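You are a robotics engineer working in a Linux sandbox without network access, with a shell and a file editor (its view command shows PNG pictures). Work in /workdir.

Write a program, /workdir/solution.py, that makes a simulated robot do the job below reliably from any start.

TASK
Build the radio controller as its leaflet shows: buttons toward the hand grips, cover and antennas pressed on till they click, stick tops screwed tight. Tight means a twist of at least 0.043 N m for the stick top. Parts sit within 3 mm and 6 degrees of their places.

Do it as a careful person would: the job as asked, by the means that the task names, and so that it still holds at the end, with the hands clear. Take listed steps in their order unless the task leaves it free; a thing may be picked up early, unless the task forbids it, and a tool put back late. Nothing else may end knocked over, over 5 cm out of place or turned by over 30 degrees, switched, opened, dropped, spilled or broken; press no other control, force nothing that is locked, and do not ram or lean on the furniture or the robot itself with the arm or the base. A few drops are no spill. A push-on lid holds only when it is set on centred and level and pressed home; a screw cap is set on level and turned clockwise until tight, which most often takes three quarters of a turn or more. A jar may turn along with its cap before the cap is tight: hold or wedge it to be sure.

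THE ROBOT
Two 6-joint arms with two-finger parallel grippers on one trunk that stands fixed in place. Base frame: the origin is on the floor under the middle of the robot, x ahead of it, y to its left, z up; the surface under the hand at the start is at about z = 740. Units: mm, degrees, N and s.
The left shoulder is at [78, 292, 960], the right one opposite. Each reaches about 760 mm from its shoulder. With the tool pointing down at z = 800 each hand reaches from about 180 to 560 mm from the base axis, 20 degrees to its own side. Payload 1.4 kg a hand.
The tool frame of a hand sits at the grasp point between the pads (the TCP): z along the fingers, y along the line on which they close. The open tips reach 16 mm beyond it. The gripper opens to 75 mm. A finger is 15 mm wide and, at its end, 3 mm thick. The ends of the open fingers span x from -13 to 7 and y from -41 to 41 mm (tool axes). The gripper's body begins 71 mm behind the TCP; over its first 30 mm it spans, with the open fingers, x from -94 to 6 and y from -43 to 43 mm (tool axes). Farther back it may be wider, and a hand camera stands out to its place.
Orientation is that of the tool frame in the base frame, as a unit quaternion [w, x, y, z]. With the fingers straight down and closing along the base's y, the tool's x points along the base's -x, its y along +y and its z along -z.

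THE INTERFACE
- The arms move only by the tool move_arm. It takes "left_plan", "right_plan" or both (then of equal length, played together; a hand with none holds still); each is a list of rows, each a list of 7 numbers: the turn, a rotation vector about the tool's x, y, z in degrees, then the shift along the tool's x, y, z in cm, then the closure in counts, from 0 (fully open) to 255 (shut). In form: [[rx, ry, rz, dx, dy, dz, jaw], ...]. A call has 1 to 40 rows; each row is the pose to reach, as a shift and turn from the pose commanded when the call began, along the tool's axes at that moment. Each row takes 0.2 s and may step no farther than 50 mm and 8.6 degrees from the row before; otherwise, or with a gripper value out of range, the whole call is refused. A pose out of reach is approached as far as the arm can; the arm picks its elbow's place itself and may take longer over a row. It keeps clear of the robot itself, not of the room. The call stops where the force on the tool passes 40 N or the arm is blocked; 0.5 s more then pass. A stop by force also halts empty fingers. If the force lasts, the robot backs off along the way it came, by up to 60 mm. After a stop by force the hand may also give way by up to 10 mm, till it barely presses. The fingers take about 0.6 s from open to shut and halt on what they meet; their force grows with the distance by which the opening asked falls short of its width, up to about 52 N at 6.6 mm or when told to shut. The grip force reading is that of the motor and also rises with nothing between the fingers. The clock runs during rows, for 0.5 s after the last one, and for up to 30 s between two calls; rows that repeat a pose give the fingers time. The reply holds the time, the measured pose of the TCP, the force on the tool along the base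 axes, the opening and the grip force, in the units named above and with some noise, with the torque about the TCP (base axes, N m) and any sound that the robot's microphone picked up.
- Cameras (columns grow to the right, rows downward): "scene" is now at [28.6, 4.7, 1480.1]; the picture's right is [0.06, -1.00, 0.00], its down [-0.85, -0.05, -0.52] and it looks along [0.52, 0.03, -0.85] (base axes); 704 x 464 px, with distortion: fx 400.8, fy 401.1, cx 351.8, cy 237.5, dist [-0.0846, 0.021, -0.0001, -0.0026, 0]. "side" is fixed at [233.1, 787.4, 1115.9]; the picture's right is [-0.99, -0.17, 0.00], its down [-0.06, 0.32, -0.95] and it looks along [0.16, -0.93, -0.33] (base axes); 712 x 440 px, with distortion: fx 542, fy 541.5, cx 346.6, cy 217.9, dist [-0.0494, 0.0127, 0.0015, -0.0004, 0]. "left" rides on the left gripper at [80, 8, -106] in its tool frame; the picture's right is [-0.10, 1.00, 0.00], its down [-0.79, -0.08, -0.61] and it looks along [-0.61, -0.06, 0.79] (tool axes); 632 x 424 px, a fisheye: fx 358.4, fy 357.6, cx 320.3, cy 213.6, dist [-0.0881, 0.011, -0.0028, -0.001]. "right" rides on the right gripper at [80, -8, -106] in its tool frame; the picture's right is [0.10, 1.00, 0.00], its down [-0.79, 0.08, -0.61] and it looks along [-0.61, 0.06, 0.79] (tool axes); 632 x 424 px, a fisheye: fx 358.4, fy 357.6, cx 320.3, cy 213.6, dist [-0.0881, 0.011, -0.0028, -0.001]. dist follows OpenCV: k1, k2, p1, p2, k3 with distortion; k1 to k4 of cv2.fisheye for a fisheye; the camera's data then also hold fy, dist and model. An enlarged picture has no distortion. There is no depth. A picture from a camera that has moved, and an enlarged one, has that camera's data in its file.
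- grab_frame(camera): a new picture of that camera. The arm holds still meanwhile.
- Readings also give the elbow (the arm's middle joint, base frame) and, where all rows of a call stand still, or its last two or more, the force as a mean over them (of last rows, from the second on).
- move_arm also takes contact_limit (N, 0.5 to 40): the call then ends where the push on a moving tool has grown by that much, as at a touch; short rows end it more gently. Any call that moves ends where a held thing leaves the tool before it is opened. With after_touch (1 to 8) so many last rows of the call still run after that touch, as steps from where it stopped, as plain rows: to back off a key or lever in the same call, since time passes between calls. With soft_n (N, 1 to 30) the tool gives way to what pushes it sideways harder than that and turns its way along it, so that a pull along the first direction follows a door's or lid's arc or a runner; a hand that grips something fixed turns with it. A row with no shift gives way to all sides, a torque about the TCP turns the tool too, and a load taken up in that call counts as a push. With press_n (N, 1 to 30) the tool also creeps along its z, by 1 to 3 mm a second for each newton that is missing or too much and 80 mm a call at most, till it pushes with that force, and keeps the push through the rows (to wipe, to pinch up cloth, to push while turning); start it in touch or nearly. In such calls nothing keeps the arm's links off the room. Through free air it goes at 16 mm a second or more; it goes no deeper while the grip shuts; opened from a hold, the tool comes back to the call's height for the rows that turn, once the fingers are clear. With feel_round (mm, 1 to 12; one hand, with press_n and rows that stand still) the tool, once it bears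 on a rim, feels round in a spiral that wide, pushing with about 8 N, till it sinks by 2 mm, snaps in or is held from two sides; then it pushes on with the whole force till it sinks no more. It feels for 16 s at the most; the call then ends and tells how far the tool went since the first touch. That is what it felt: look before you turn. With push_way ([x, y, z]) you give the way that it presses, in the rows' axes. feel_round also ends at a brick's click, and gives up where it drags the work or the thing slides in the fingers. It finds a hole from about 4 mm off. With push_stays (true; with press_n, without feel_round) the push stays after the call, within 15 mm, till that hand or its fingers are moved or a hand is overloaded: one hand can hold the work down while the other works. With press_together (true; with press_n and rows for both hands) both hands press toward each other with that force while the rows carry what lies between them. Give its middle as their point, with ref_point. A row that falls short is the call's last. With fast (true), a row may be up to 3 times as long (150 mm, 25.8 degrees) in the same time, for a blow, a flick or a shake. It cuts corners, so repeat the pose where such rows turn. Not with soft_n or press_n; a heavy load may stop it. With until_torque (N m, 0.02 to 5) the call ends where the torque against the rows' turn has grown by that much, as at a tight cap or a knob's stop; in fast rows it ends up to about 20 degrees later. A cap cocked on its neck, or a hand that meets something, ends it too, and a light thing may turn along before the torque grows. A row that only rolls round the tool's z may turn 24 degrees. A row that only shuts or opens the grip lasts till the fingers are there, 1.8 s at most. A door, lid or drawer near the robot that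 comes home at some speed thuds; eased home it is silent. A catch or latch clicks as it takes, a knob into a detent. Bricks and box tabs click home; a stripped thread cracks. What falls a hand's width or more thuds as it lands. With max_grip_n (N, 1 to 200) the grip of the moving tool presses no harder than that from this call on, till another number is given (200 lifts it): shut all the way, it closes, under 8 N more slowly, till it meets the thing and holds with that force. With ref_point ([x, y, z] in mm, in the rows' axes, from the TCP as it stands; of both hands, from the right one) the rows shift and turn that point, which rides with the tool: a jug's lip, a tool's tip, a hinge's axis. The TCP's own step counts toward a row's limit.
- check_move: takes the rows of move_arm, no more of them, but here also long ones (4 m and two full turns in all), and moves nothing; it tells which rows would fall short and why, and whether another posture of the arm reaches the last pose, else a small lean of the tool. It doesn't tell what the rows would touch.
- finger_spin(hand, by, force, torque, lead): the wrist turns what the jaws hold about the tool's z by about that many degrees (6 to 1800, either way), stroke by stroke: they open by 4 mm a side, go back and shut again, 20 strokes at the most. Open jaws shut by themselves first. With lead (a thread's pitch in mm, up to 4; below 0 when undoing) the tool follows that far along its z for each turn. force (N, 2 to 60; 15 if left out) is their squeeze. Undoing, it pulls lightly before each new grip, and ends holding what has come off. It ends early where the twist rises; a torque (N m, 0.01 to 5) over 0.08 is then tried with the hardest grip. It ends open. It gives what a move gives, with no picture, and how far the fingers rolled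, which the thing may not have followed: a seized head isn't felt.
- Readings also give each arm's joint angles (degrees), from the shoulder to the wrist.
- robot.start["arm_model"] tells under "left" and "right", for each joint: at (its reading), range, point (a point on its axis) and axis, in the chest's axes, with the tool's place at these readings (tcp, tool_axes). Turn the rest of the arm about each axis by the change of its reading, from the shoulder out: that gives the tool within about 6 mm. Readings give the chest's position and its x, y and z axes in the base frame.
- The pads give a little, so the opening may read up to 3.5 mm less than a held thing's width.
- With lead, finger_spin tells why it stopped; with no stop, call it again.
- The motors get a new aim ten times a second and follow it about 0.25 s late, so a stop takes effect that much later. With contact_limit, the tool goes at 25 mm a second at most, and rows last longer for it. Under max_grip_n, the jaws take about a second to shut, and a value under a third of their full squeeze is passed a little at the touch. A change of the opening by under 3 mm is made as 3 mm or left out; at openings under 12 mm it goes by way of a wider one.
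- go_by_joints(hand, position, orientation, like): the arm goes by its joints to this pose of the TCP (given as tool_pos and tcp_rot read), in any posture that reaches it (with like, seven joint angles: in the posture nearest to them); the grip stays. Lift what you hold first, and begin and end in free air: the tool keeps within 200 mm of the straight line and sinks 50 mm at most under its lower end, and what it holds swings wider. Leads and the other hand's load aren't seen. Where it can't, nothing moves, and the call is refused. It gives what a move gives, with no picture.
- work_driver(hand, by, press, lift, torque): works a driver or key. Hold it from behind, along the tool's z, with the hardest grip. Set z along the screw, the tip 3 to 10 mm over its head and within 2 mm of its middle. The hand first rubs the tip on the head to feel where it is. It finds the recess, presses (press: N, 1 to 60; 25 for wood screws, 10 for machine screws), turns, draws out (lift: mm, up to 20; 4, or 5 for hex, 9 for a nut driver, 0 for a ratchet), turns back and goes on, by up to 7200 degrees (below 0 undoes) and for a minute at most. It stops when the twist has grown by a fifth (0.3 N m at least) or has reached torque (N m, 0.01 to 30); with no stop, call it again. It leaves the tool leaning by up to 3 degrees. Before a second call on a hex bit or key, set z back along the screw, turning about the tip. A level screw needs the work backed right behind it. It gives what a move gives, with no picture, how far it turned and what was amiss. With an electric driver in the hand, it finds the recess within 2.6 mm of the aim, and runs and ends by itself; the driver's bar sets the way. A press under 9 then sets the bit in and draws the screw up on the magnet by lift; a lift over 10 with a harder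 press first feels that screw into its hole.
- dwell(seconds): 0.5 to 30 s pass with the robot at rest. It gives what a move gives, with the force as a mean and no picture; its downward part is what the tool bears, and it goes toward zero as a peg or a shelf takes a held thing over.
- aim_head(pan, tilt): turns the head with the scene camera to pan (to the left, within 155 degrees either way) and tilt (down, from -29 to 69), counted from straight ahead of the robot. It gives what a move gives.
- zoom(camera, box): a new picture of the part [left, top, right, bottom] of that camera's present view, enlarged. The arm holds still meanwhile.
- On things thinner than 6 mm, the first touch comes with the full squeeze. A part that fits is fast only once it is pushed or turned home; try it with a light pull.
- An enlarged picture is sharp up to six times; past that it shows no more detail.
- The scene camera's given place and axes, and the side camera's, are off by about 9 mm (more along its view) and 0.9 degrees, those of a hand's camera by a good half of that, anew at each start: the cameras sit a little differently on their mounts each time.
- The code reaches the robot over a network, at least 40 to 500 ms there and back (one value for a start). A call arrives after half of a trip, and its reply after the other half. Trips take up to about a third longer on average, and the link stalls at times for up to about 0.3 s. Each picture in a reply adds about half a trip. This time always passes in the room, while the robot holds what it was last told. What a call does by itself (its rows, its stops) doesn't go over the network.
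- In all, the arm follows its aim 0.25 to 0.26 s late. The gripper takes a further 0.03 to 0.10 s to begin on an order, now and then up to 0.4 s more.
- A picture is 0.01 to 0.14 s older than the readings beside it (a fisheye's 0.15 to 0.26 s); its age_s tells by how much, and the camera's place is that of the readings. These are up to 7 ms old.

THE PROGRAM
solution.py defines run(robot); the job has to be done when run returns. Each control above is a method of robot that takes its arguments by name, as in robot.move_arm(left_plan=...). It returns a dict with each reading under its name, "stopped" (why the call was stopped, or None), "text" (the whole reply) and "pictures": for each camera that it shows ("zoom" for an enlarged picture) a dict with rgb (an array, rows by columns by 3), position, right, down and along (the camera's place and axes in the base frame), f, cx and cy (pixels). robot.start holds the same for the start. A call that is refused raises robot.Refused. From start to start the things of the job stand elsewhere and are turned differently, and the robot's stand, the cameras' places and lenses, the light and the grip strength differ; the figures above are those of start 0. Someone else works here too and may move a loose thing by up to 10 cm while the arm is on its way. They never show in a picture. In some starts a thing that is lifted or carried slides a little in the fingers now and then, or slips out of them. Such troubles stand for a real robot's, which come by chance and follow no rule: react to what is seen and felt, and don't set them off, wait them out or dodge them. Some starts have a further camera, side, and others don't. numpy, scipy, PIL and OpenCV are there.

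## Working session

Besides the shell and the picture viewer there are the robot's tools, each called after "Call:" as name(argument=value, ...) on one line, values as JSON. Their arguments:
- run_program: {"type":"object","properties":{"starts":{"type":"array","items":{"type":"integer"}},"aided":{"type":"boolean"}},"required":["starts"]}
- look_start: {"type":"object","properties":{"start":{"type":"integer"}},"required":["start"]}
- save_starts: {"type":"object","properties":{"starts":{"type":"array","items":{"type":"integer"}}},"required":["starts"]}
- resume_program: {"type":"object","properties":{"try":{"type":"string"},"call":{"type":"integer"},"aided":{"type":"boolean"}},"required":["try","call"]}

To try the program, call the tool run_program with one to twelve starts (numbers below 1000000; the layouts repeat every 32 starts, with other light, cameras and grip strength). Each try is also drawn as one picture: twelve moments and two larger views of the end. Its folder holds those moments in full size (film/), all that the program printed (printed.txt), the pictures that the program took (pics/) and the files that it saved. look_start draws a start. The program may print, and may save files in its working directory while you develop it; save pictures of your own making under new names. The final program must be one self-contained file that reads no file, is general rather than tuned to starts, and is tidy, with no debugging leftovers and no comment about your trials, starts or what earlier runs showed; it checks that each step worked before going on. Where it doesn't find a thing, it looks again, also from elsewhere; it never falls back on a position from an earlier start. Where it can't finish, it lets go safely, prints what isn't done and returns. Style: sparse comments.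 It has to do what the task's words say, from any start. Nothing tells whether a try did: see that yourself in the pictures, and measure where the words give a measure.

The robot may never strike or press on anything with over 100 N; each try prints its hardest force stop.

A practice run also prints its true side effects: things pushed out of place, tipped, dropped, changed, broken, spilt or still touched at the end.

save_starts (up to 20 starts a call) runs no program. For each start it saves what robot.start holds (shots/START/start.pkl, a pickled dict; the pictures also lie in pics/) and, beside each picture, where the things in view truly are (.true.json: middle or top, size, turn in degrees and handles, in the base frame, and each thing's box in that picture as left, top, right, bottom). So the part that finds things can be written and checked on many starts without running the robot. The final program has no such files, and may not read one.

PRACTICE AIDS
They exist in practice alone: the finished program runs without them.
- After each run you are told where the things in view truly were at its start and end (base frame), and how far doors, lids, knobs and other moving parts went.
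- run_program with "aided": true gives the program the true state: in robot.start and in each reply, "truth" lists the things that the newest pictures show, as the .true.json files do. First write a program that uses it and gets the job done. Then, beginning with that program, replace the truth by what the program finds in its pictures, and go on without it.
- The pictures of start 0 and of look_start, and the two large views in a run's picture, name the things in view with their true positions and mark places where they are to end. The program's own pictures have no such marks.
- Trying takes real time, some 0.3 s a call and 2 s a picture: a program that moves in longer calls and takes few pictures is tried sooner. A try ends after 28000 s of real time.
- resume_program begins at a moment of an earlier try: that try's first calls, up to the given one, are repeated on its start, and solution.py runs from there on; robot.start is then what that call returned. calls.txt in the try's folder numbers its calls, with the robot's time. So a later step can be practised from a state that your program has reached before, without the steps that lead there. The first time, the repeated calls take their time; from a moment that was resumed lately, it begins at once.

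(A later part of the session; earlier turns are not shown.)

```bash
cd /workdir/dev; cat src/g_eyes.py src/h_space.py src/i_motion.py
```

```text
# -------------------------------------------------------------------- eyes

# Colour of the patch that gives a thing away, its least and greatest width, and its height.
TELLS = {'cover': ('teal', 12, 40, 14), 'red': ('red', 20, 62, 16), 'blue': ('blue', 20, 62, 16),
         'battery': ('yellow', 18, 58, 12), 'module': ('orange', 14, 50, 14), 'strip': ('white', 28, 85, 6),
         'antenna': ('black', 14, 36, 45), 'top': ('grey', 7, 26, 9)}
LEAFLET_PLACES = np.array([flat(x, y, np.degrees(np.arctan2(y, x)) - 90 + yaw)[:3] for yaw in range(-42, 43, 6)
                           for x, y in grid(range(260, 780, 20), range(-600, 600, 20))], np.float32)


def distort(lens, pts):
    K = np.array([[lens['f'], 0, lens['cx']], [0, lens.get('fy', lens['f']), lens['cy']], [0, 0, 1]])
    project = cv2.fisheye.projectPoints if lens.get('model') == 'fisheye' else cv2.projectPoints
    dist = np.array(lens.get('dist', np.zeros(5)), float)
    return project(np.array(pts, float).reshape(1, -1, 3), np.zeros(3), np.zeros(3), K, dist)[0].reshape(-1, 2)


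def straighten(pic):
    h, w = pic['rgb'].shape[:2]
    f, w = (0.85 * pic['f'], int(1.3 * w)) if pic.get('model') == 'fisheye' else (pic['f'], w)
    w, h = w // 8 * 8, h // 8 * 8
    u, v = np.meshgrid(np.arange(3.5, w, 8) - w / 2, np.arange(3.5, h, 8) - h / 2)
    where = distort(pic, np.dstack([u, v, np.full_like(u, f)])).reshape(*u.shape, 2)
    where = cv2.resize(where.astype(np.float32), (w, h))
    return dict(rgb=cv2.remap(pic['rgb'], where, None, cv2.INTER_LINEAR), f=f, cx=w / 2, cy=h / 2,
                filled=cv2.remap(np.ones(pic['rgb'].shape[:2], np.uint8), where, None, cv2.INTER_NEAREST))


def white_gains(rgb):
    px = cv2.blur(rgb, (5, 5))[::3, ::3].reshape(-1, 3) + 1.0
    pale = px[(px.max(1) < 251) & (px.max(1) < 1.12 * px[:, 0]) & (px.min(1) > 0.7 * px.max(1))]
    if len(pale) < 100:
        return np.ones(3)
    white = np.median(pale[pale.min(1) >= np.percentile(pale.min(1), 94)], 0)
    return white.mean() / white


def convincing(fit, edges=0.5, seen=0.25):
    return fit is not None and fit.edges > edges and fit.colour > 0.35 and fit.seen > seen


class Eyes:
    def __init__(self, robot, world):
        self.robot, self.world, self.lenses = robot, world, robot.start['pictures']
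        self.gains = {name: white_gains(pic['rgb']) for name, pic in self.lenses.items()}
        self.leaflet_score = 0.7

    def view(self, name, pic):
        return View(pic, self.world.cameras[name], self.gains[name])

    def wide(self, name):
        return self.view(name, straighten(self.robot.grab_frame(camera=name)['pictures'][name]))

    def zoom(self, name, point, radius):
        """An enlarged view of a ball in the room, or None if the camera doesn't face it."""
        lens, c = self.lenses[name], apply(inv(self.world.cameras[name].pose()), point)
        if c[2] < 0.5 * norm(c):
            return None
        size = np.array(lens['rgb'].shape[1::-1])
        across = unit(np.cross(c, (0, 1, 0)))
        rim = c + circle(min(radius, 0.55 * c[2]), n=12) @ np.array([across, np.cross(unit(c), across)])
        uv = distort(lens, rim)
        middle, half = (uv.max(0) + uv.min(0)) / 2, np.maximum(np.ptp(uv, axis=0) / 2, size / 11)
        low, high = np.clip([middle - half, middle + half], 0, size)
        if (high - low < half).any():
            return None
        reply = self.robot.zoom(camera=name, box=[int(v) for v in (*low, *high)])
        return self.view(name, reply['pictures']['zoom'])

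    def calibrate(self, hand):
        """Learn where a hand's camera sits from the fingertips in its picture."""
        world, arm = self.world, self.world.arms[hand]
        view, shape = self.zoom(hand, arm.pose()[:3, 3], arm.gap / 2 + 28), fingertips_shape(arm.gap)
        T, S = world.expect(view.camera, arm)
        depths = (-2, -1, 0, 1, 2) if S[1, 1] > 4 else (0,)
        starts = [view.search(shape, frame((0, 0, 5 * k)) @ T, 3 * S[1, 1] ** 0.5 + 1)[1] for k in depths]
        fits = [fit for start in starts if convincing(fit := view.fit(shape, start, T, S))]
        if fits:
            world.observe(view.camera, arm, max(fits, key=lambda fit: fit.edges))
        return bool(fits)

    def occluders(self, view, thing, T):
        """What may hide a thing that has the pose T in the camera's frame."""
        back, middle = inv(view.camera.pose()), apply(T, thing.shape.middle)
        bodies = [(t.shape, T @ t.T if t.parent is thing else back @ t.pose())
                  for t in self.world.things if t.found and t is not thing]
        bodies += [(gripper_shape(round(arm.gap, 1), 0.7 if arm is view.camera.parent else 5), back @ arm.pose())
                   for arm in self.world.arms.values()]
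        out = []
        for shape, pose in bodies:
            c = apply(pose, shape.middle)
            if norm(c - middle * np.clip(c @ middle / (middle @ middle), 0, 1)) < shape.radius + thing.shape.radius:
                out.append((shape, pose))
        return out

    def match(self, view, thing, starts, reach, spread, prior=None):
        shape = thing.shape
        if reach > 3:
            found = [view.search(shape, T, reach, self.occluders(view, thing, T)) for T in starts]
            found.sort(key=lambda pair: -pair[0])
            starts = [T for score, T in found[:3] if score > 0.85 * found[0][0]]
        fits = [view.fit(shape, T, T if prior is None else prior, spread, self.occluders(view, thing, T),
                         1.6 + 0.04 * shape.radius) for T in starts]
        return max(filter(None, fits), key=lambda fit: fit.score, default=None)

    def measure(self, view, thing, extra=0.0):
        T, S = self.world.expect(view.camera, thing)
        S, shape = S + extra, thing.shape
        step = np.degrees(6 / shape.radius)
        n = int(min(2.5 * S[5, 5] ** 0.5, shape.period / 2) / step + 0.5)
        starts = [T @ flat(0, 0, step * k, 0) for k in range(-n, n + 1)]
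        return self.match(view, thing, starts, 2.5 * np.trace(S[:3, :3]) ** 0.5, S, T)

    def shows(self, view, thing):
        T = self.world.relative(view.camera, thing)[0]
        return view.features(thing.shape, T, self.occluders(view, thing, T))[4]

    def track(self, view, thing):
        """Fit a thing where it is expected, or else a little off that place."""
        world = self.world
        if view is None or not thing.found:
            return None
        fit = self.measure(view, thing)
        if not convincing(fit, 0.62) or world.surprise(view.camera, thing, fit) > 30:
            held = isinstance(thing.parent, Arm)
            extra = spread_in(thing.T, (3, 0.7, 3), (1.5, 6, 1.5)) if held else spread_in(thing.T, (5, 5, 0.3), (0.3, 0.3, 5))
            other = self.measure(view, thing, extra)
            if convincing(other, 0.55, 0.35) and (fit is None or other.score > fit.score + 0.06
                                                  or world.surprise(view.camera, thing, fit) > 30):
                fit = other
                world.loosen(thing, extra)
        if not convincing(fit) or world.surprise(view.camera, thing, fit) > 60:
            return None
        world.observe(view.camera, thing, fit)
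        return fit

    def on_table(self, view, colour, least, most, height):
        C, out = view.camera.pose(), []
        for ray, angle in view.patches(colour):
            ray = C[:3, :3] @ ray
            distance = (C[2, 3] - TABLE - height) / max(-ray[2], 1e-3)
            p = C[:3, 3] + distance * ray
            if least < distance * angle ** 0.5 < most and p[0] > 100 and min(norm(p - b) for b in BASE.values()) < 880:
                out.append((angle, p))
        return [p for _, p in sorted(out, key=lambda found: -found[0])]

    def hints(self, view, thing):
        """Places on the mat, as poses, where a view suggests that a thing may be."""
        if thing.kind == 'shell':
            reds, blues = (self.on_table(view, colour, 14, 62, 8) for colour in ('red', 'blue'))
            places = [flat(*(r + b)[:2] / 2, np.degrees(np.arctan2(*(b - r)[1::-1])))
                      for r in reds for b in blues if 68 < norm(b - r) < 118]
        else:
            places = [flat(*p[:2]) for p in self.on_table(view, *TELLS[thing.kind])]
        strip = self.world.all('strip')[0]
        if thing.kind == 'antenna' and strip.found:
            places = [strip.pose() @ frame((x, 0, 0)) for x in (-27, 27)] + places
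        taken = [t for t in self.world.things if t.found and {t.kind, thing.kind} != {'strip', 'antenna'}]
        back, eye, out = inv(view.camera.pose()), view.camera.pose()[:3, 3], []
        for T in places:
            ring = apply(back @ T, at_height(circle(norm(thing.shape.size[:2]) / 2 + 14, n=24), 0))
            around = view.read(view.colour('mat'), ring).mean()
            if around > 0.25 and not any(t.shape.hides(apply(inv(t.pose()), eye), apply(inv(t.pose()) @ T, [(0, 0, 4)]))
                                         or t.kind == thing.kind and norm((t.pose() - T)[:2, 3]) < 14 for t in taken):
                out.append((0 if thing.kind == 'antenna' else -around, T))
        return [T for _, T in sorted(out, key=lambda found: found[0])[:4]]

    def identify(self, view, thing, place):
        """Test whether a thing stands about there, and if so enter it in the world."""
        world, shape = self.world, thing.shape
        step = min(15.0, np.degrees(13 / shape.radius))
        yaws = (-6, 0, 6) if thing.kind == 'shell' else np.arange(0, max(shape.period, 1), step)
        strip = world.all('strip')[0]
        if thing.kind == 'antenna' and not (strip.found and norm((strip.pose() - place)[:2, 3]) > 55):
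            place = raised(place, STRIP_TOP)
        world.stand(thing, place, 60, 60)
        T, S = world.expect(view.camera, thing)
        ranges = (-0.08, 0, 0.08) if S[3, 3] + S[4, 4] > 3 else (0,)
        starts = [frame(k * T[:3, 3]) @ T @ flat(0, 0, yaw, 0) for k in ranges for yaw in yaws]
        fit = self.match(view, thing, starts, 6 + 0.2 * shape.radius, S)
        thing.found = convincing(fit, 0.55, 0.5) and fit.score > 0.9
        if thing.found:
            pose = view.camera.pose() @ fit.T
            world.stand(thing, flat(*pose[:2, 3], yaw_of(pose), place[2, 3]), 60, 60)
            thing.found = world.surprise(view.camera, thing, fit) < 40
        if thing.found:
            world.observe(view.camera, thing, fit)
        return thing.found

    def find_leaflet(self, view):
        world, leaflet = self.world, self.world.all('leaflet')[0]
        back, scores = inv(view.camera.pose()).astype(np.float32), 0
        contrast = cv2.blur(view.colour('white') - view.colour('mat'), (5, 5))
        for sign, spots in zip((1, -1), leaflet.shape.spots.values()):
            pts = np.swapaxes(LEAFLET_PLACES @ np.c_[spots[:, :3], np.ones(len(spots))].T.astype(np.float32), 1, 2)
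            scores += sign * view.read(contrast, pts @ back[:3, :3].T + back[:3, 3]).mean(1)
        if scores.max() > self.leaflet_score:
            self.leaflet_score = scores.max()
            best = LEAFLET_PLACES[scores.argmax()]
            world.stand(leaflet, flat(*best[:2, 3], yaw_of(best)), 12, 3)
            self.track(view, leaflet)

    def scan(self, name):
        """Look over all that a camera sees: check the things that are known and seek the others."""
        world, view = self.world, self.wide(name)
        for thing in world.things[:2]:
            if thing.found and not thing.built and self.shows(view, thing) > 0.5:
                self.track(self.zoom(name, thing.middle(), 1.5 * thing.shape.radius), thing)
        for thing in world.things[:-1]:
            for place in [] if thing.found else self.hints(view, thing):
                close = self.zoom(name, apply(place, thing.shape.middle), 1.15 * thing.shape.radius + 14)
                if close and self.identify(close, thing, place):
                    break
        if world.expect(view.camera, world.room)[1][3, 3] < 1:
            self.find_leaflet(view)
            mat = cv2.erode(view.colour('mat'), np.ones((5, 5), np.uint8))
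            world.mat |= view.read(mat, apply(inv(view.camera.pose()), TABLE_SPOTS)) > 0.8


# -------------------------------------------------------------- free space

PLATE = convex(span(-200, 158, -440, 440), 800, span(-200, 158, -440, 440), 905)


class Space:
    """What one hand has to keep clear of."""

    def __init__(self, world, hand, without=None):
        self.hand, self.arm = hand, world.arms[hand]
        self.bodies = [(t.shape, t.pose(), 14 if t.kind == 'leaflet' else 0 if t.built or t is world.shell else 2.5)
                       for t in world.things if t.found and t is not without and not isinstance(t.parent, Arm)]
        known = [world.mat_spots(), world.open_air] + [b[:2] + circle(150, 50, 0, 12) for b in BASE.values()]
        known += [T[:2, 3] + circle(45, n=12) for _, T, _ in self.bodies]
        self.walls = ConvexHull(np.vstack(known)).equations

    def clearance(self, pts):
        least = min(2 * (pts[:, 2].min() - TABLE), (pts @ PLATE[:, :3].T - PLATE[:, 3]).max(1).min(),
                    12 - (pts[:, :2] @ self.walls[:, :2].T + self.walls[:, 2]).max(), 30)
        for shape, T, margin in self.bodies:
            near = pts[norm(pts[:, :2] - T[:2, 3]) < shape.radius + margin + least]
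            if len(near):
                least = min(least, shape.distance(apply(inv(T), near)).min() - margin)
        return least

    def strain(self, T):
        """0 for a pose in easy reach, up to about 1 at the arm's limits, infinite beyond."""
        a, spare = self.arm.joints_for(T)
        slack = min((a - JOINT_LOW).min(), (JOINT_HIGH - a).min())
        return np.inf if spare < 4 or slack < 0 else ramp(spare, 30, 4) ** 2 + ramp(slack, 8, 0) ** 2

    def polar(self, T):
        a, wrist = solve_arm(self.hand, T)[0], apply(T, -WRIST_TO_TCP) - BASE[self.hand]
        return np.array([a[0], norm(wrist[:2]), T[2, 3], a[1:4].sum(), a[4], a[5]])

    def from_polar(self, u):
        R = turn((0, 0, u[0])) @ turn((0, u[3], 0)) @ turn((u[4], 0, 0)) @ turn((0, 0, u[5])) @ FLIP
        outward = turn((0, 0, u[0]))[:, 0]
        T = frame(np.r_[(BASE[self.hand] + u[1] * outward + R @ WRIST_TO_TCP)[:2], u[2]], R)
        return frame(min(self.arm.joints_for(T)[1] - 5, 0) * 1.1 * outward) @ T

    def route(self, goal, skin):
        """Tool poses that lead up, across and down to the goal, as low as is safe; None if there is no way."""
        first, last = self.polar(self.arm.pose()), self.polar(goal)
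        share = np.linspace(0, 1, 3 + int(np.abs((last - first) / (2.5, 18, 40, 5, 5, 7)).max()))[:, None]
        skin = skin[::2]
        for height in np.arange(min(first[2], last[2]), 1090, 15):
            for bulge in (0, -70, 60, -150):
                us = first + share * (last - first)
                us[:, 1] += bulge * np.sqrt(4 * share * (1 - share))[:, 0]
                us[:, 2] = np.maximum(us[:, 2], height)
                path = []
                for u in us:
                    path.append(self.from_polar(u))
                    pts = apply(path[-1], skin)
                    if self.clearance(pts - 18 * UP) < 2 or self.strain(path[-1]) == np.inf:
                        break
                else:
                    return path + [goal]
                if len(path) in (1, len(us)):
                    break
        return None


# ------------------------------------------------------------------ motion

# How far a joint's aim has to lead it before it moves, in degrees.
BAND = np.array([0.14, 0.35, 0.31, 0.24, 0.19, 0.19])
# N m for each degree between a joint and its aim.
STIFFNESS = np.array([1.3, 1.25, 1.25, 0.27, 0.27, 0.27])


class Trouble(Exception):
    pass


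class Motion:
    """Moves the tools to true poses, keeping track of what the joints were last told."""

    def __init__(self, robot, world):
        self.robot, self.world = robot, world
        self.aim = {hand: arm.joints for hand, arm in world.arms.items()}
        self.jaw = {hand: 0 for hand in HANDS}

    def play(self, hand, aims, gap=None, free=True, **options):
        arm, back = self.world.arms[hand], inv(chain(hand, self.aim[hand])[-1])
        if gap is not None:
            self.jaw[hand] = int(np.clip(round(255 * (1 - gap / 75)), 0, 255))
        steps = [back @ chain(hand, a)[-1] for a in aims]
        rows = [[*map(float, turn_of(D)), *map(float, D[:3, 3] / 10), self.jaw[hand]] for D in steps]
        before, reply = arm.joints, self.robot.move_arm(**{hand + '_plan': rows}, **options)
        arm.read(reply)
        self.world.shake(arm, (0.95 if free else 0.5) * np.exp(-np.abs(arm.joints - before).sum() / 40))
        miss = arm.joints - np.clip(before, aims[-1] - BAND, aims[-1] + BAND)
        astray = reply['stopped'] or free and np.abs(miss).max() > 0.9
        self.aim[hand] = aims[-1] + miss * (1 if astray else 0.15 if free else 0)
        return reply

    def leads(self, hand, joints):
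        """Aims that make the joints follow a path in spite of their friction."""
        last, side, aims = self.world.arms[hand].joints, 0, []
        for a in joints:
            side, last = np.clip(side + (a - last) / 0.07, -1, 1), a
            aims.append(a + side * BAND)
        return aims

    def steps(self, hand, poses, pace):
        """Joint angles for rows through the poses, eased at both ends, at up to `pace` mm a row."""
        arm = self.world.arms[hand]
        poses = [arm.pose()] + list(poses)
        lengths = [max(d / pace, angle / 7.5, 1e-6) for d, angle in map(gap_between, poses, poses[1:])]
        marks = np.r_[0, np.cumsum(lengths)]
        n = int(np.ceil(marks[-1] + (1.7 if marks[-1] * pace > 15 else 0)))
        speed = np.minimum(np.minimum(np.arange(n) + 1.3, n - np.arange(n) - 0.2) / 2.6, 1)
        at = np.interp(np.cumsum(speed) / speed.sum() * marks[-1], marks, np.arange(len(poses)))
        return [arm.joints_for(blend(poses[k], poses[k + 1], s - k))[0]
                for s, k in zip(at, np.minimum(at.astype(int), len(poses) - 2))]

    def follow(self, hand, poses, pace=12.0, gap=None, free=True):
        aims = self.leads(hand, self.steps(hand, poses, pace))
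        for k in range(0, len(aims), 40):
            reply = self.play(hand, aims[k:k + 40], gap, free)
            if reply['stopped']:
                raise Trouble(f"the {hand} arm stopped: {reply['stopped']}")
        return reply

    def travel(self, hand, goal, gap=None):
        arm, held = self.world.arms[hand], self.world.held(hand)
        skin = gripper_skin(hand, max(arm.gap, gap or 0))
        if held:
            skin = np.vstack([skin, apply(held.T, held.shape.edges[:, :3])])
        path = Space(self.world, hand).route(goal, skin)
        if path is None:
            raise Trouble(f'the {hand} arm has no clear way')
        return self.follow(hand, path, 28 if held else 38, gap)

    def grip(self, hand, gap, force=200):
        return self.play(hand, [self.aim[hand]] * 2, gap, free=False, max_grip_n=force)

    def press(self, hand, point, force, rows=4):
        """Bear straight down at a point, by aiming each joint as far beyond its place as that force takes."""
        arm = self.world.arms[hand]
        T = arm.pose()
        lever = (carry(inv(T) @ frame(point)) @ arm.levers(arm.links))[2]
        lead = -np.degrees(lever) / 1000 * force / STIFFNESS
        aim = arm.joints + lead + np.clip(lead, -BAND, BAND) * 0.7
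        return self.play(hand, np.linspace(self.aim[hand], aim, rows + 1)[1:], free=False)
```

```bash
cd /workdir/dev; cat src/j_plan.py src/k_job.py src/x_log.py src/x_run.py; cat mk.sh lib.py fakeworld.py t12.py
```

```text
# ---------------------------------------------------------------- planning

# Sides to pinch as (heading, width), heights for the fingers' lowest point, and how high the pinched wall is.
HOLDS = {'red': ([(0, 40)], (12.5,), 22), 'blue': ([(0, 40)], (12.5,), 22),
         'battery': ([(0, 46), (90, 30)], (12.3,), 20.6), 'module': ([(0, 14), (90, 44)], (13.5, 17), 25.7),
         'cover': ([(0, 58), (180, 58)], (4.5,), 14.2), 'top': ([(0, 15)], (4,), 16.6),
         'antenna': ([(0, 13.5)], (24, 36, 48), None)}
TILTS = (-24, -12, 0, 8, 16, 23, 30, 36, 41, 45, 48, 51, 54, 58, 62)
PAD = np.array([(x, 0, z) for z in np.arange(-12, TIP + 0.1) for x in np.arange(FINGER_EDGE, -30, -1)
                if x > np.interp(-z, -FINGER[:, 0], FINGER[:, 1])])


class Grasp:
    """A tool pose in a part's frame."""

    def __init__(self, heading, width, low, wall, tilt):
        pad = apply(tool_down((0, 0, 0), heading, tilt), PAD)
        lift = low - pad[:, 2].min()
        touch = pad[pad[:, 2] + lift < (wall or low + 13)].mean(0)
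        self.T = tool_down((-touch[0], -touch[1], lift), heading, tilt)
        self.point, self.width, self.tilt = (touch[2] + lift) * UP, width, tilt


GRASPS = {kind: [Grasp(*side, low, wall, tilt) for side in sides for low in lows for tilt in TILTS]
          for kind, (sides, lows, wall) in HOLDS.items()}


class Hold:
    """A grasp by one hand of a part that stands at a pose, with the part's frame turned by `twist`."""

    def __init__(self, cost, hand, grasp, pose, twist):
        self.cost, self.hand, self.grasp, self.pose, self.twist = cost, hand, grasp, pose, twist


def cheapest(holds, count=1):
    return sorted((h for h in holds if h.cost < np.inf), key=lambda h: h.cost)[:count]


class Planner:
    def __init__(self, world, part):
        self.world, self.part, self.shape = world, part, part.shape
        self.spaces = {hand: Space(world, hand, part) for hand in HANDS}
        self.twists = [flat(0, 0, yaw, 0) for yaw in range(0, 360, self.shape.period or 15)]
        self.grasps = [g for g in GRASPS[part.kind] if self.shape.distance(apply(g.T, BODY_SKIN)).min() > 5]

    def hold(self, hand, grasp, pose, spare):
        """The easiest way for a hand to have that grasp at that pose, with the fingers `spare` mm wider."""
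        space, skin = self.spaces[hand], gripper_skin(hand, grasp.width + spare)
        best = Hold(np.inf, hand, grasp, pose, None)
        for twist in self.twists:
            T = pose @ twist @ grasp.T
            cost = space.strain(T) + (grasp.tilt / 45) ** 2 + grasp.point[2] / 150
            if cost < best.cost:
                cost += 0.3 * space.strain(raised(T, 20))
            if cost < best.cost:
                pts = apply(T, skin)
                room = min(space.clearance(pts), space.clearance(pts + 45 * UP))
                cost += np.inf if room < -0.3 else 1.5 * ramp(room, 8, 0) ** 3
                if cost < best.cost:
                    best = Hold(cost, hand, grasp, pose, twist)
        return best

    def free_spots(self):
        """Places on the mat with room to set the part down."""
        space, radius = self.spaces['left'], norm(self.shape.size[:2]) / 2
        spots = np.vstack([self.world.mat_spots(), [T[:2, 3] for _, T, _ in space.bodies]])
        rim = ConvexHull(spots).equations
        spots = TABLE_SPOTS[(TABLE_SPOTS[:, :2] @ rim[:, :2].T + rim[:, 2]).max(1) < -22 - radius / 2] + 3 * UP
        room = np.min([shape.distance(apply(inv(T), spots)) for shape, T, _ in space.bodies], 0) - radius
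        far = np.array([norm(spots[:, :2] - b[:2]) for b in BASE.values()])
        merit = np.minimum(room, 50) - 0.4 * np.maximum(far.max(0) - 470, 0) - np.maximum(far.min(0) - 480, 0)
        chosen = []
        for spot in spots[np.argsort(-merit)]:
            if len(chosen) < 16 and all(norm(spot - other) > 35 for other in chosen):
                chosen.append(spot)
        places = [flat(*spot[:2], yaw) for spot in chosen for yaw in range(0, self.shape.period or 1, 30)]
        outline = self.shape.edges[::3, :3] * [1, 1, 0] + 7.9 * UP
        return [T for T in places if space.clearance(apply(T, outline)) > 7.5]

    def plan(self, goal):
        """The holds at which to take the part and to leave it, and whether that is the goal or a stop on the way."""
        ways = [(hand, grasp) for hand in HANDS for grasp in self.grasps]
        takes = [self.hold(*way, self.part.pose(), 10) for way in ways]
        leaves = [self.hold(*way, goal, 3) for way in ways]
        for leave in leaves:
            leave.cost += (leave.grasp.tilt / 36) ** 4
        pairs = [(take.cost + leave.cost, take, leave, True) for take, leave in zip(takes, leaves)]
        takes, leaves = ([h for hand in HANDS for h in cheapest([h for h in holds if h.hand == hand], 2)]
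                         for holds in (takes, leaves))
        toll = 12 if self.part.kind == 'antenna' else 1.5
        if takes and leaves and min(p[0] for p in pairs) > cheapest(takes)[0].cost + cheapest(leaves)[0].cost + toll:
            for place in self.free_spots():
                onward = toll + min(h.cost + self.hold(h.hand, h.grasp, place, 10).cost for h in leaves)
                for take in takes if onward < np.inf else []:
                    stop = self.hold(take.hand, take.grasp, place, 10)
                    pairs.append((take.cost + stop.cost + onward, take, stop, False))
        cost, *best = min(pairs, key=lambda p: p[0])
        if cost == np.inf:
            raise Trouble(f'no way to move the {self.part.kind}')
        return best


# --------------------------------------------------------------------- job

STEM = FLOOR + 36.2
# Part, its seat on the shell, the height above the seat at which it first touches, and the push that seats it.
STEPS = ([(kind, (*POCKETS[kind], FLOOR), DECK - FLOOR, 5) for kind in POCKETS] + [('cover', (0, 0, DECK), 11, 26)]
         + [('top', (*POCKETS[kind], STEM), 8.8, 3) for kind in ('red', 'blue')]
         + [('antenna', (*peg, DECK), 8.8, 26) for peg in PEGS])


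def lookout(hand, inward, radius=260, z=1000):
    azimuth = inward if hand == 'right' else -inward
    return tool_down(np.r_[(BASE[hand] + radius * turn((0, 0, azimuth))[:, 0])[:2], z], azimuth)


class Job:
    def __init__(self, robot):
        self.robot, self.world = robot, World(robot.start)
        self.eyes, self.motion = Eyes(robot, self.world), Motion(robot, self.world)

    def survey(self):
        def complete():
            return all(t.found for t in self.world.things)
        for hand in HANDS:
            self.eyes.calibrate(hand)
        for camera in ('scene', *HANDS):
            self.eyes.scan(camera)
        for hand in HANDS:
            self.motion.travel(hand, lookout(hand, 30), 45)
            self.eyes.calibrate(hand)
        for camera in self.world.cameras:
            if camera in HANDS or not complete():
                self.eyes.scan(camera)

    def park(self, hand):
        if gap_between(self.world.arms[hand].pose(), lookout(hand, 20, 230, 960))[0] > 30:
            self.motion.travel(hand, lookout(hand, 20, 230, 960))

    def look(self, hand, things, point, radius):
        view = self.eyes.zoom(hand, point, radius)
        return [self.eyes.track(view, thing) for thing in things]

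    def take(self, part, hold):
        world, motion, hand, grasp = self.world, self.motion, hold.hand, hold.grasp
        arm = world.arms[hand]

        def tool(height):
            return raised(part.pose() @ hold.twist @ grasp.T, height)
        clear = part.shape.size[2] - grasp.point[2] + 14
        motion.travel(hand, tool(clear + 15), min(grasp.width + 16, 75))
        for height in (min(clear, 30), 0):
            world.jostle(part, 1.5, 1.5)
            if not self.look(hand, [part], part.middle(), part.shape.radius + 16)[0]:
                world.lose(part)
                raise Trouble(f'the {part.kind} is not where it was')
            motion.follow(hand, [tool(height)], gap=grasp.width + 10)
        self.look(hand, [part], part.middle(), part.shape.radius + 12)
        say('before grip', offset(tool(0), arm.pose()))
        if gap_between(arm.pose(), tool(0))[0] > 1.2:
            motion.follow(hand, [tool(0)])
        r = motion.grip(hand, 0)
        say('gripped', offset(tool(0), arm.pose()), arm.gap, r[hand + '_grip_force'])
        if not -5 < arm.gap - grasp.width < 2:
            raise Trouble(f'the fingers missed the {part.kind}')
        world.pinch(part, arm, grasp.point)
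        motion.follow(hand, [raised(arm.pose(), 22)], 8)
        if not self.look(hand, [part], part.middle(), part.shape.radius + 8)[0]:
            raise Trouble(f'the {part.kind} is not in the fingers')
        say('held', offset(hold.twist @ grasp.T, inv(part.T)), np.sqrt(np.diag(world.expect(arm, part)[1])))

    def let_go(self, part, hold, spare):
        arm = self.world.arms[hold.hand]
        self.motion.grip(hold.hand, hold.grasp.width + spare)
        self.motion.follow(hold.hand, [raised(arm.pose(), part.shape.size[2] - hold.grasp.point[2] + 22)], 10)

    def set_down(self, part, hold):
        world, motion, hand = self.world, self.motion, hold.hand

        def tool(height):
            return raised(hold.pose @ hold.twist, height) @ inv(part.T)
        motion.travel(hand, tool(20))
        self.look(hand, [part], part.middle(), part.shape.radius + 8)
        motion.follow(hand, [tool(-2)], 6, free=False)
        T = part.pose()
        world.stand(part, flat(*T[:2, 3], yaw_of(T)), 2, 2)
        self.let_go(part, hold, 10)

    def insert(self, part, hold, seat, entry, force):
        world, motion, hand, shell = self.world, self.motion, hold.hand, self.world.shell
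        arm, seat = world.arms[hand], seat @ hold.twist

        def tool(height):
            return raised(shell.pose() @ seat, height) @ inv(part.T)

        def error():
            return offset(shell.pose() @ seat, part.pose())

        def look(radius):
            return self.look(hand, [shell, part], (part.middle() + apply(shell.pose() @ seat, (0, 0, entry))) / 2, radius)
        motion.travel(hand, tool(entry + (35 if part.kind == 'cover' else 22)))
        world.jostle(shell, 1.5, 1)
        if not look(100)[0]:
            raise Trouble('the shell is not where it was')
        for attempt in range(3):
            for height in (9, 3):
                motion.follow(hand, [tool(entry + height)], 8)
                e = error()
                look(max(part.shape.radius + 15, 60))
                say('hover', height, e, error(), np.sqrt(np.diag(world.expect(shell, part)[1])))
            for _ in range(2):
                if norm(error()[:2]) > 0.7:
                    motion.follow(hand, [tool(entry + 2)])
                    say('again', error())
            motion.follow(hand, [tool(entry - 6)], 3, free=False)
            say('in', error(), arm.force)
            if error()[2] < entry - 3:
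                break
            look(60)
            say('stuck', error())
        else:
            raise Trouble(f'the {part.kind} does not go in')
        motion.follow(hand, [tool(-1)], 3, free=False)
        say('down', error(), arm.force)
        for f in (6, 12, 18, 26) if force > 10 else (force,):
            r = motion.press(hand, part.middle(), f)
            say('press', f, error(), arm.force)
        look(max(part.shape.radius + 15, 60))
        say('seen', error())
        motion.press(hand, part.middle(), 1)
        T = inv(shell.pose()) @ part.pose()
        world.put(part, shell, T, spread_of(1, 1.5))
        self.let_go(part, hold, 4)
        look(max(part.shape.radius + 15, 65))
        say('RESULT', part.kind, error())
        part.built = True

    def build(self, kind, seat, entry, force):
        world = self.world
        part = min((t for t in world.all(kind) if not t.built), key=lambda t: min(norm(t.middle() - b) for b in BASE.values()))
        while not part.built:
            take, leave, final = Planner(world, part).plan(world.shell.pose() @ frame(seat))
            say('PLAN', kind, take.hand, take.grasp.tilt, take.grasp.width, final, take.cost, leave.cost)
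            self.park(HANDS[take.hand == 'left'])
            self.take(part, take)
            if final:
                self.insert(part, leave, frame(seat), entry, force)
            else:
                self.set_down(part, leave)


def run(robot):
    job = Job(robot)
    job.survey()
    for step in STEPS:
        job.build(*step)


import pickle, time, traceback, sys
np.set_printoptions(precision=2,suppress=True,linewidth=170)
_LOG=open('log.txt','w'); _CALLS=[]
def say(*a):
    print(f'[{len(_CALLS)}]',*a,file=_LOG); _LOG.flush()
def notes(r): return [t for t in r['text'].split('\n') if not t.startswith(('left_','right_','chest','t:','head')) and 'joints allow' not in t]
def _slim(r):
    r=dict(r); r['pictures']={k:dict(p,rgb=cv2.imencode('.png',p['rgb'])[1]) for k,p in (r.get('pictures') or {}).items()}; return r
class Tap:
    def __init__(s,robot): s._r=robot; s.start=robot.start; s.Refused=robot.Refused; s._f=open('calls.pkl','wb'); pickle.dump(('start',{},_slim(robot.start)),s._f)
    def __getattr__(s,name):
        def call(**k):
            try: r=getattr(s._r,name)(**k)
            except s.Refused as e: say('REFUSED',name,e); pickle.dump((name,k,str(e)),s._f); raise
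            _CALLS.append(name); pickle.dump((name,k,_slim(r)),s._f); s._f.flush()
            if name not in('zoom','grab_frame') and notes(r): say('NOTE',name,notes(r))
            return r
        return call
def _wrap(cls,name,fmt):
    f=getattr(cls,name)
    def g(self,*a,**k):
        t=time.process_time(); r=f(self,*a,**k); m=fmt(self,r,*a,**k)
        if m: say(name,m,f'{time.process_time()-t:.1f}s')
        return r
    setattr(cls,name,g)
def _fit(f): return 'none' if f is None else f'e{f.edges:.2f} c{f.colour:.2f} seen{f.seen:.2f}'
def _at(t): T=t.pose(); return f'{T[:3,3]} yaw {yaw_of(T):.1f} lean {lean_of(T):.1f}'
_wrap(Eyes,'match',lambda s,r,v,t,st,reach,*a:f'   {t.kind} n{len(st)} r{reach:.0f} {_fit(r)}' if not convincing(r,0.62) or len(a)<2 else None)
_wrap(Eyes,'track',lambda s,r,v,t:f'{t.kind} {_fit(r)} {_at(t)}')
_wrap(Eyes,'identify',lambda s,r,v,t,*a:f'{t.kind} {r} {_at(t)}')
_wrap(Eyes,'calibrate',lambda s,r,h:f'{h} {r} {s.world.cameras[h].T[:3,3]}')
_wrap(Eyes,'scan',lambda s,r,n,*a:f'{n} missing {[t.kind for t in s.world.things if not t.found]} leaflet {s.leaflet_score:.2f}')
_run=run
def run(robot):
    try: _run(Tap(robot))
    except Exception: say(traceback.format_exc()); print(traceback.format_exc().splitlines()[-1])
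#!/bin/bash
# mk.sh [extra files]: concatenates the sources into solution.py
cd /workdir/dev; cat src/[a-w]_*.py "$@" > ../solution.py; python3 -m py_compile ../solution.py && wc -l ../solution.py; rm -rf ../__pycache__
import glob,os,pickle,time,sys
for f in sorted(glob.glob('/workdir/dev/src/[a-w]_*.py')): exec(compile(open(f).read(),f,'exec'))
exec(open('/workdir/dev/vis.py').read())
np.set_printoptions(precision=2,suppress=True,linewidth=170)
from mont import mont
from common import truth,start,ab
KIND={'SH':'shell','R':'red','B':'blue','Y':'battery','O':'module','t':'top','C':'cover','a':'antenna','P':'strip','L':'leaflet'}
def true_poses(s):
    out=[]; seen=[]
    for q in [s%32]+[x for x in (32,33,34,35,39,40,52,59,61,64,1000,1001,5002) if x%32==s%32]:
        for t in truth(q):
            if t['name'] not in ab: continue
            k=KIND[ab[t['name']]]
            if any(k==k2 and norm(np.subtract(c,t['centre']))<5 for k2,c in seen): continue
            seen.append((k,t['centre']))
            out.append((k,flat(*t['centre'][:2],t['yaw'])@frame({'shell':(0,3,0),'leaflet':(0,-95,0),'antenna':(0,0,8)}.get(k,(0,0,0)))))
    return out
def fake_world(s):
    w=World(start(s%32))
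    for k,T in true_poses(s): w.stand([t for t in w.all(k) if not t.found][0],T,1,1)
    nut=[t for q in [s%32]+[x for x in (39,40,52,59,61) if x%32==s%32] for t in truth(q) if t['name']=='brass thumb nut']
    nut=nut or [dict(yaw=-45,centre=[250,460,746])]
    yaw=nut[0]['yaw']; R=turn((0,0,yaw)); n=min(nut,key=lambda t:np.dot(t['centre'],R[:,1]))
    w.table=frame(np.r_[n['centre'][:2],TABLE],R); P=apply(inv(w.table),TABLE_SPOTS)
    w.mat=(P[:,0]>105)&(P[:,0]<765)&(P[:,1]>-325)&(P[:,1]<400)
    return w
exec(open('lib.py').read()); exec(open('fakeworld.py').read())
SE=[('red',(-46,0,FLOOR)),('blue',(46,0,FLOOR)),('battery',(0,0,FLOOR)),('module',(0,43,FLOOR)),('cover',(0,0,DECK)),('top',(-46,0,41)),('top',(46,0,41)),('antenna',(-54,43,DECK)),('antenna',(54,43,DECK))]
for s in map(int,sys.argv[1:]):
    w=fake_world(s); out=[]; t0=time.time()
    for k,p in SE:
        c=[t for t in w.all(k) if not t.built and t.found]
        if not c: out.append(k+' ?'); continue
        t=min(c,key=lambda t:min(norm(t.middle()-b) for b in BASE.values())); o=k[:3]+':'
        for i in range(3):
            try: a,b,fin=Planner(w,t).plan(w.shell.pose()@frame(p))
            except Trouble: o+='XXX'; break
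            o+=f'{a.hand[0]}{a.grasp.tilt}'+('' if fin else '>')
            if fin: break
            w.stand(t,b.pose,1,1)
        if k=='top': o+=f'@{min(norm((apply(w.shell.pose(),p)-b)[:2]) for b in BASE.values()):.0f}'
        out.append(o); w.put(t,w.shell,frame(p),np.eye(6)); t.built=True
    print(s,' '.join(out),f'{time.time()-t0:.0f}s',flush=True)
```

```bash
cd /workdir; cut -c1-190 runs/011_start31/log.txt | tail -75; ls runs/011_start31
```

```text
[72] track blue e0.90 c0.94 seen1.00 [446.76  36.98 740.01] yaw 19.8 lean 0.0 0.1s
[72] before grip [-1.3   0.74 -1.47 -0.12  0.06  0.18]
[74] gripped [ 0.15  0.88 -1.03 -0.29  0.11 -0.14] 38.9 56.9
[76] track blue e0.89 c0.96 seen0.87 [447.37  36.87 759.5 ] yaw 19.4 lean 0.2 0.1s
[76] held [-0.52 -0.11 -0.43  0.01  0.09 -0.26] [0.16 0.24 0.35 0.32 0.31 0.29]
[78] track shell e0.89 c0.86 seen0.58 [ 468.66 -178.38  739.99] yaw 97.8 lean 0.0 0.1s
[78] track blue e0.73 c0.73 seen0.87 [ 464.42 -134.03  778.85] yaw 97.7 lean 0.3 0.0s
[80] track shell e0.84 c1.00 seen0.37 [ 468.17 -177.57  739.99] yaw 97.8 lean 0.0 0.1s
[80] track blue e0.78 c0.76 seen0.87 [ 460.1  -134.33  759.72] yaw 97.6 lean 0.9 0.0s
[80] hover 9 [ 0.11  2.78 14.84  0.9   0.06 -0.09] [-2.07  2.13 14.84  0.91  0.2  -0.22] [0.13 0.15 0.26 0.25 0.29 0.22]
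[82] track shell e0.88 c1.00 seen0.37 [ 468.02 -177.44  739.99] yaw 97.8 lean 0.0 0.0s
[82] track blue e0.79 c0.70 seen0.87 [ 461.5  -131.44  757.22] yaw 97.9 lean 0.3 0.0s
[82] hover 3 [ 0.87  0.27 12.67  0.25  0.02  0.19] [ 0.45  0.19 12.34  0.3   0.04  0.09] [0.12 0.14 0.23 0.21 0.26 0.2 ]
[83] in [ 0.29  0.81  1.6   0.5   0.12 -0.05] [ 0.4 -1.1  0.5]
[84] down [ 0.69  0.44 -0.45  0.32  0.03 -0.02] [-1.3 -0.2  1.9]
[85] press 5 [ 1.66  0.83 -1.55  0.42  0.04  0.09] [4.5 0.5 6.4]
[86] track shell e0.89 c1.00 seen0.34 [ 468.   -176.89  739.99] yaw 97.9 lean 0.0 0.1s
[86] track blue e0.76 c0.71 seen0.75 [ 461.34 -131.03  744.83] yaw 97.9 lean 0.4 0.0s
[86] seen [ 0.33  0.33 -0.04  0.34  0.1   0.01]
[90] track shell e0.85 c1.00 seen0.53 [ 467.84 -176.98  739.99] yaw 97.9 lean 0.0 0.1s
[90] track blue e0.89 c1.00 seen0.88 [ 461.03 -131.21  745.11] yaw 97.8 lean 0.2 0.0s
[90] RESULT blue [ 0.28  0.45  0.23  0.23 -0.04 -0.13]
[90] PLAN battery right 0 46 True 0.11144444444444446 0.9347199571397398
[92] track battery e0.95 c0.98 seen1.00 [ 292.56 -337.28  740.  ] yaw 138.1 lean 0.0 0.1s
[94] track battery e0.95 c0.99 seen1.00 [ 292.73 -337.2   739.99] yaw 138.1 lean 0.0 0.1s
[96] track battery e0.92 c1.00 seen1.00 [ 292.66 -337.06  739.99] yaw 138.1 lean 0.0 0.1s
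[96] before grip [ 1.53 -0.35  0.35  0.46  0.68 -0.29]
[98] gripped [ 0.76 -0.85  0.64  0.25  0.14  0.11] 45.1 57.2
[100] track battery e0.96 c1.00 seen0.77 [ 291.98 -337.85  760.52] yaw 138.0 lean 0.5 0.1s
[100] held [ 1.03 -0.06  0.77 -0.03  0.48 -0.08] [0.21 0.14 0.32 0.35 0.3  0.28]
[102] track shell e0.83 c1.00 seen0.49 [ 467.95 -176.05  739.98] yaw 97.9 lean 0.0 0.1s
[102] track battery e0.93 c1.00 seen0.78 [ 463.5  -178.87  774.62] yaw 97.9 lean 1.0 0.0s
[104] match    shell n1 r3 e0.85 c1.00 seen0.25 0.0s
[104] match    shell n9 r18 e0.85 c1.00 seen0.25 0.1s
[104] track shell none [ 467.96 -176.04  739.98] yaw 97.9 lean 0.0 0.2s
[104] track battery e0.92 c1.00 seen0.77 [ 465.24 -176.66  761.75] yaw 98.0 lean 0.6 0.0s
[104] hover 9 [-0.26  2.8  16.84  0.59  0.06  0.07] [-0.24  2.78 16.87  0.55  0.06  0.08] [0.66 0.76 0.6  0.36 0.26 0.27]
[106] track shell e0.83 c1.00 seen0.26 [ 468.03 -176.23  739.98] yaw 97.8 lean 0.0 0.1s
[106] track battery e0.94 c1.00 seen0.78 [ 465.57 -177.08  756.58] yaw 97.9 lean 0.5 0.0s
[106] hover 3 [-1.15  2.47 11.71  0.56  0.06 -0.12] [-0.51  2.56 11.69  0.54 -0.01  0.02] [0.15 0.12 0.24 0.32 0.23 0.2 ]
[107] again [-0.62  0.67 11.2   0.14  0.07  0.12]
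[108] again [-0.32 -0.45 12.53 -0.05 -0.04 -0.08]
[109] in [ 0.35  0.69  4.51 -0.13  0.07  0.09] [ 0.2 -0.3  0.5]
[110] down [-0.35 -0.62  0.51 -0.01 -0.01 -0.02] [1.1 0.3 0.8]
[111] press 5 [-0.04  0.55 -1.09  0.18  0.21  0.08] [ 1.5 -0.2  4.8]
[112] track shell e0.85 c1.00 seen0.26 [ 468.12 -176.02  739.98] yaw 97.8 lean 0.0 0.1s
[112] track battery e0.92 c1.00 seen0.50 [ 468.48 -176.33  745.37] yaw 97.9 lean 0.2 0.0s
[112] seen [-0.36 -0.31  0.5  -0.04  0.21  0.04]
[116] track shell e0.82 c1.00 seen0.34 [ 468.13 -176.1   739.98] yaw 97.8 lean 0.0 0.1s
[116] track battery e0.93 c1.00 seen0.73 [ 468.18 -176.46  744.86] yaw 98.1 lean 0.5 0.0s
[116] RESULT battery [-0.36  0.   -0.02 -0.22  0.4   0.26]
[116] PLAN module right 0 14 True 0.14277777777777775 0.1613274603949625
[117] NOTE move_arm ["right hand out of reach, approached as far as the arm can: row 28 (row 28: the arm would meet the robot's body; short by 8.0 mm and 1.0 degrees)"]
[118] track module e0.94 c1.00 seen1.00 [ 235.17 -235.03  740.01] yaw 105.1 lean 0.0 0.1s
[119] NOTE move_arm ["right hand out of reach, approached as far as the arm can: row 4 (row 4: the arm would meet the robot's body; short by 5.0 mm and 0.0 degrees)"]
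[120] track module e0.94 c1.00 seen1.00 [ 234.97 -235.4   740.01] yaw 105.0 lean 0.0 0.1s
[121] NOTE move_arm ["right hand out of reach, approached as far as the arm can: row 2 (row 2: the arm would meet the robot's body; short by 8.0 mm and 0.0 degrees)"]
[122] track module e0.94 c1.00 seen1.00 [ 235.09 -235.38  740.01] yaw 105.0 lean 0.0 0.0s
[122] before grip [  0.27   2.77 -16.84  -0.51   0.27   0.01]
[123] NOTE move_arm ["right hand out of reach, approached as far as the arm can: row 2 (row 2: the arm would meet the robot's body; short by 8.0 mm and 0.0 degrees)"]
[124] gripped [  0.29   1.98 -15.91  -0.33   0.12   0.01] 0.0 43.4
[124] Traceback (most recent call last):
  File "solution.py", line 1534, in run
    try: _run(Tap(robot))
         ~~~~^^^^^^^^^^^^
  File "solution.py", line 1497, in run
    job.build(*step)
    ~~~~~~~~~^^^^^^^
  File "solution.py", line 1486, in build
    self.take(part, take)
    ~~~~~~~~~^^^^^^^^^^^^
  File "solution.py", line 1406, in take
    raise Trouble(f'the fingers missed the {part.kind}')
<run_path>.Trouble: the fingers missed the module

calls.pkl
calls.txt
film
film.png
log.txt
pics
printed.txt
solution.py
```

```bash
cd /workdir; cut -c1-190 runs/011_start0/log.txt | tail -52
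```

```text
[34] match    top n1 r9 e0.67 c1.00 seen1.00 0.1s
[34] identify top True [ 523.01 -103.69  740.  ] yaw 0.0 lean 0.0 0.1s
[34] scan right missing ['antenna'] leaflet 1.49 1.4s
[36] calibrate left True [ 72.82   8.67 -98.98] 0.1s
[38] calibrate right True [  77.47   -7.17 -103.22] 0.1s
[40] track shell e0.90 c1.00 seen1.00 [409.62  99.93 740.02] yaw -43.0 lean 0.0 0.1s
[41] track cover e0.90 c1.00 seen1.00 [402.12 -92.51 740.  ] yaw -46.9 lean 0.0 0.0s
[42] match    antenna n1 r15 e0.15 c0.39 seen1.00 0.1s
[42] identify antenna False [370.14  59.68 740.  ] yaw 0.0 lean 0.0 0.1s
[43] match    antenna n1 r15 e0.16 c0.25 seen0.92 0.1s
[43] identify antenna False [314.54 119.5  740.  ] yaw 0.0 lean 0.0 0.1s
[43] scan scene missing ['antenna'] leaflet 1.49 0.6s
[45] track cover e0.90 c1.00 seen0.91 [402.21 -92.44 739.99] yaw -46.9 lean 0.0 0.1s
[46] match    antenna n1 r15 e0.11 c0.19 seen1.00 0.1s
[46] identify antenna False [ 362.56 -123.45  740.  ] yaw 0.0 lean 0.0 0.1s
[46] scan right missing ['antenna'] leaflet 1.49 0.4s
[48] track shell e0.90 c1.00 seen0.93 [409.54 100.   740.02] yaw -43.0 lean 0.0 0.1s
[49] match    antenna n1 r15 e0.16 c0.16 seen1.00 0.1s
[49] identify antenna False [327.83 152.5  740.  ] yaw 0.0 lean 0.0 0.1s
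[50] match    antenna n1 r15 e0.22 c0.19 seen0.92 0.1s
[50] identify antenna False [387.14  56.03 740.  ] yaw 0.0 lean 0.0 0.1s
[50] scan left missing ['antenna'] leaflet 1.49 0.5s
[52] track shell e0.92 c0.97 seen1.00 [409.88  99.91 740.02] yaw -43.2 lean 0.0 0.2s
[53] track cover e0.92 c1.00 seen1.00 [401.85 -92.61 739.99] yaw -47.1 lean 0.0 0.1s
[54] match    antenna n1 r15 e0.75 c0.98 seen0.85 0.1s
[54] identify antenna True [664.94 -35.07 740.  ] yaw -0.0 lean 0.0 0.1s
[54] scan side missing [] leaflet 1.49 0.5s
[54] PLAN red left 0 40 True 0.23954406522476188 0.8668069254557373
[57] track red e0.93 c1.00 seen1.00 [552.58 102.6  739.99] yaw 52.2 lean 0.0 0.1s
[59] track red e0.91 c1.00 seen1.00 [553.09 102.64 739.99] yaw 52.4 lean 0.0 0.1s
[61] track red e0.88 c1.00 seen1.00 [552.96 102.57 739.99] yaw 52.3 lean 0.0 0.1s
[61] before grip [ 0.16 -0.66  0.08  0.22 -0.06 -0.16]
[62] gripped [ 0.11 -0.63  0.65  0.19 -0.07 -0.16] 38.9 52.2
[64] track red e0.86 c1.00 seen0.87 [550.9  102.83 759.79] yaw 52.6 lean 0.4 0.1s
[64] held [0.14 0.04 0.97 0.06 0.08 0.16] [0.24 0.16 0.33 0.32 0.36 0.29]
[64] Traceback (most recent call last):
  File "solution.py", line 1534, in run
    try: _run(Tap(robot))
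         ~~~~^^^^^^^^^^^^
  File "solution.py", line 1497, in run
    job.build(*step)
    ~~~~~~~~~^^^^^^^
  File "solution.py", line 1488, in build
    self.insert(part, leave, frame(seat), entry, force)
    ~~~~~~~~~~~^^^^^^^^^^^^^^^^^^^^^^^^^^^^^^^^^^^^^^^^
  File "solution.py", line 1442, in insert
    motion.travel(hand, tool(entry + (35 if part.kind == 'cover' else 22)))
    ~~~~~~~~~~~~~^^^^^^^^^^^^^^^^^^^^^^^^^^^^^^^^^^^^^^^^^^^^^^^^^^^^^^^^^^
  File "solution.py", line 1226, in travel
    raise Trouble(f'the {hand} arm has no clear way')
<run_path>.Trouble: the left arm has no clear way
```

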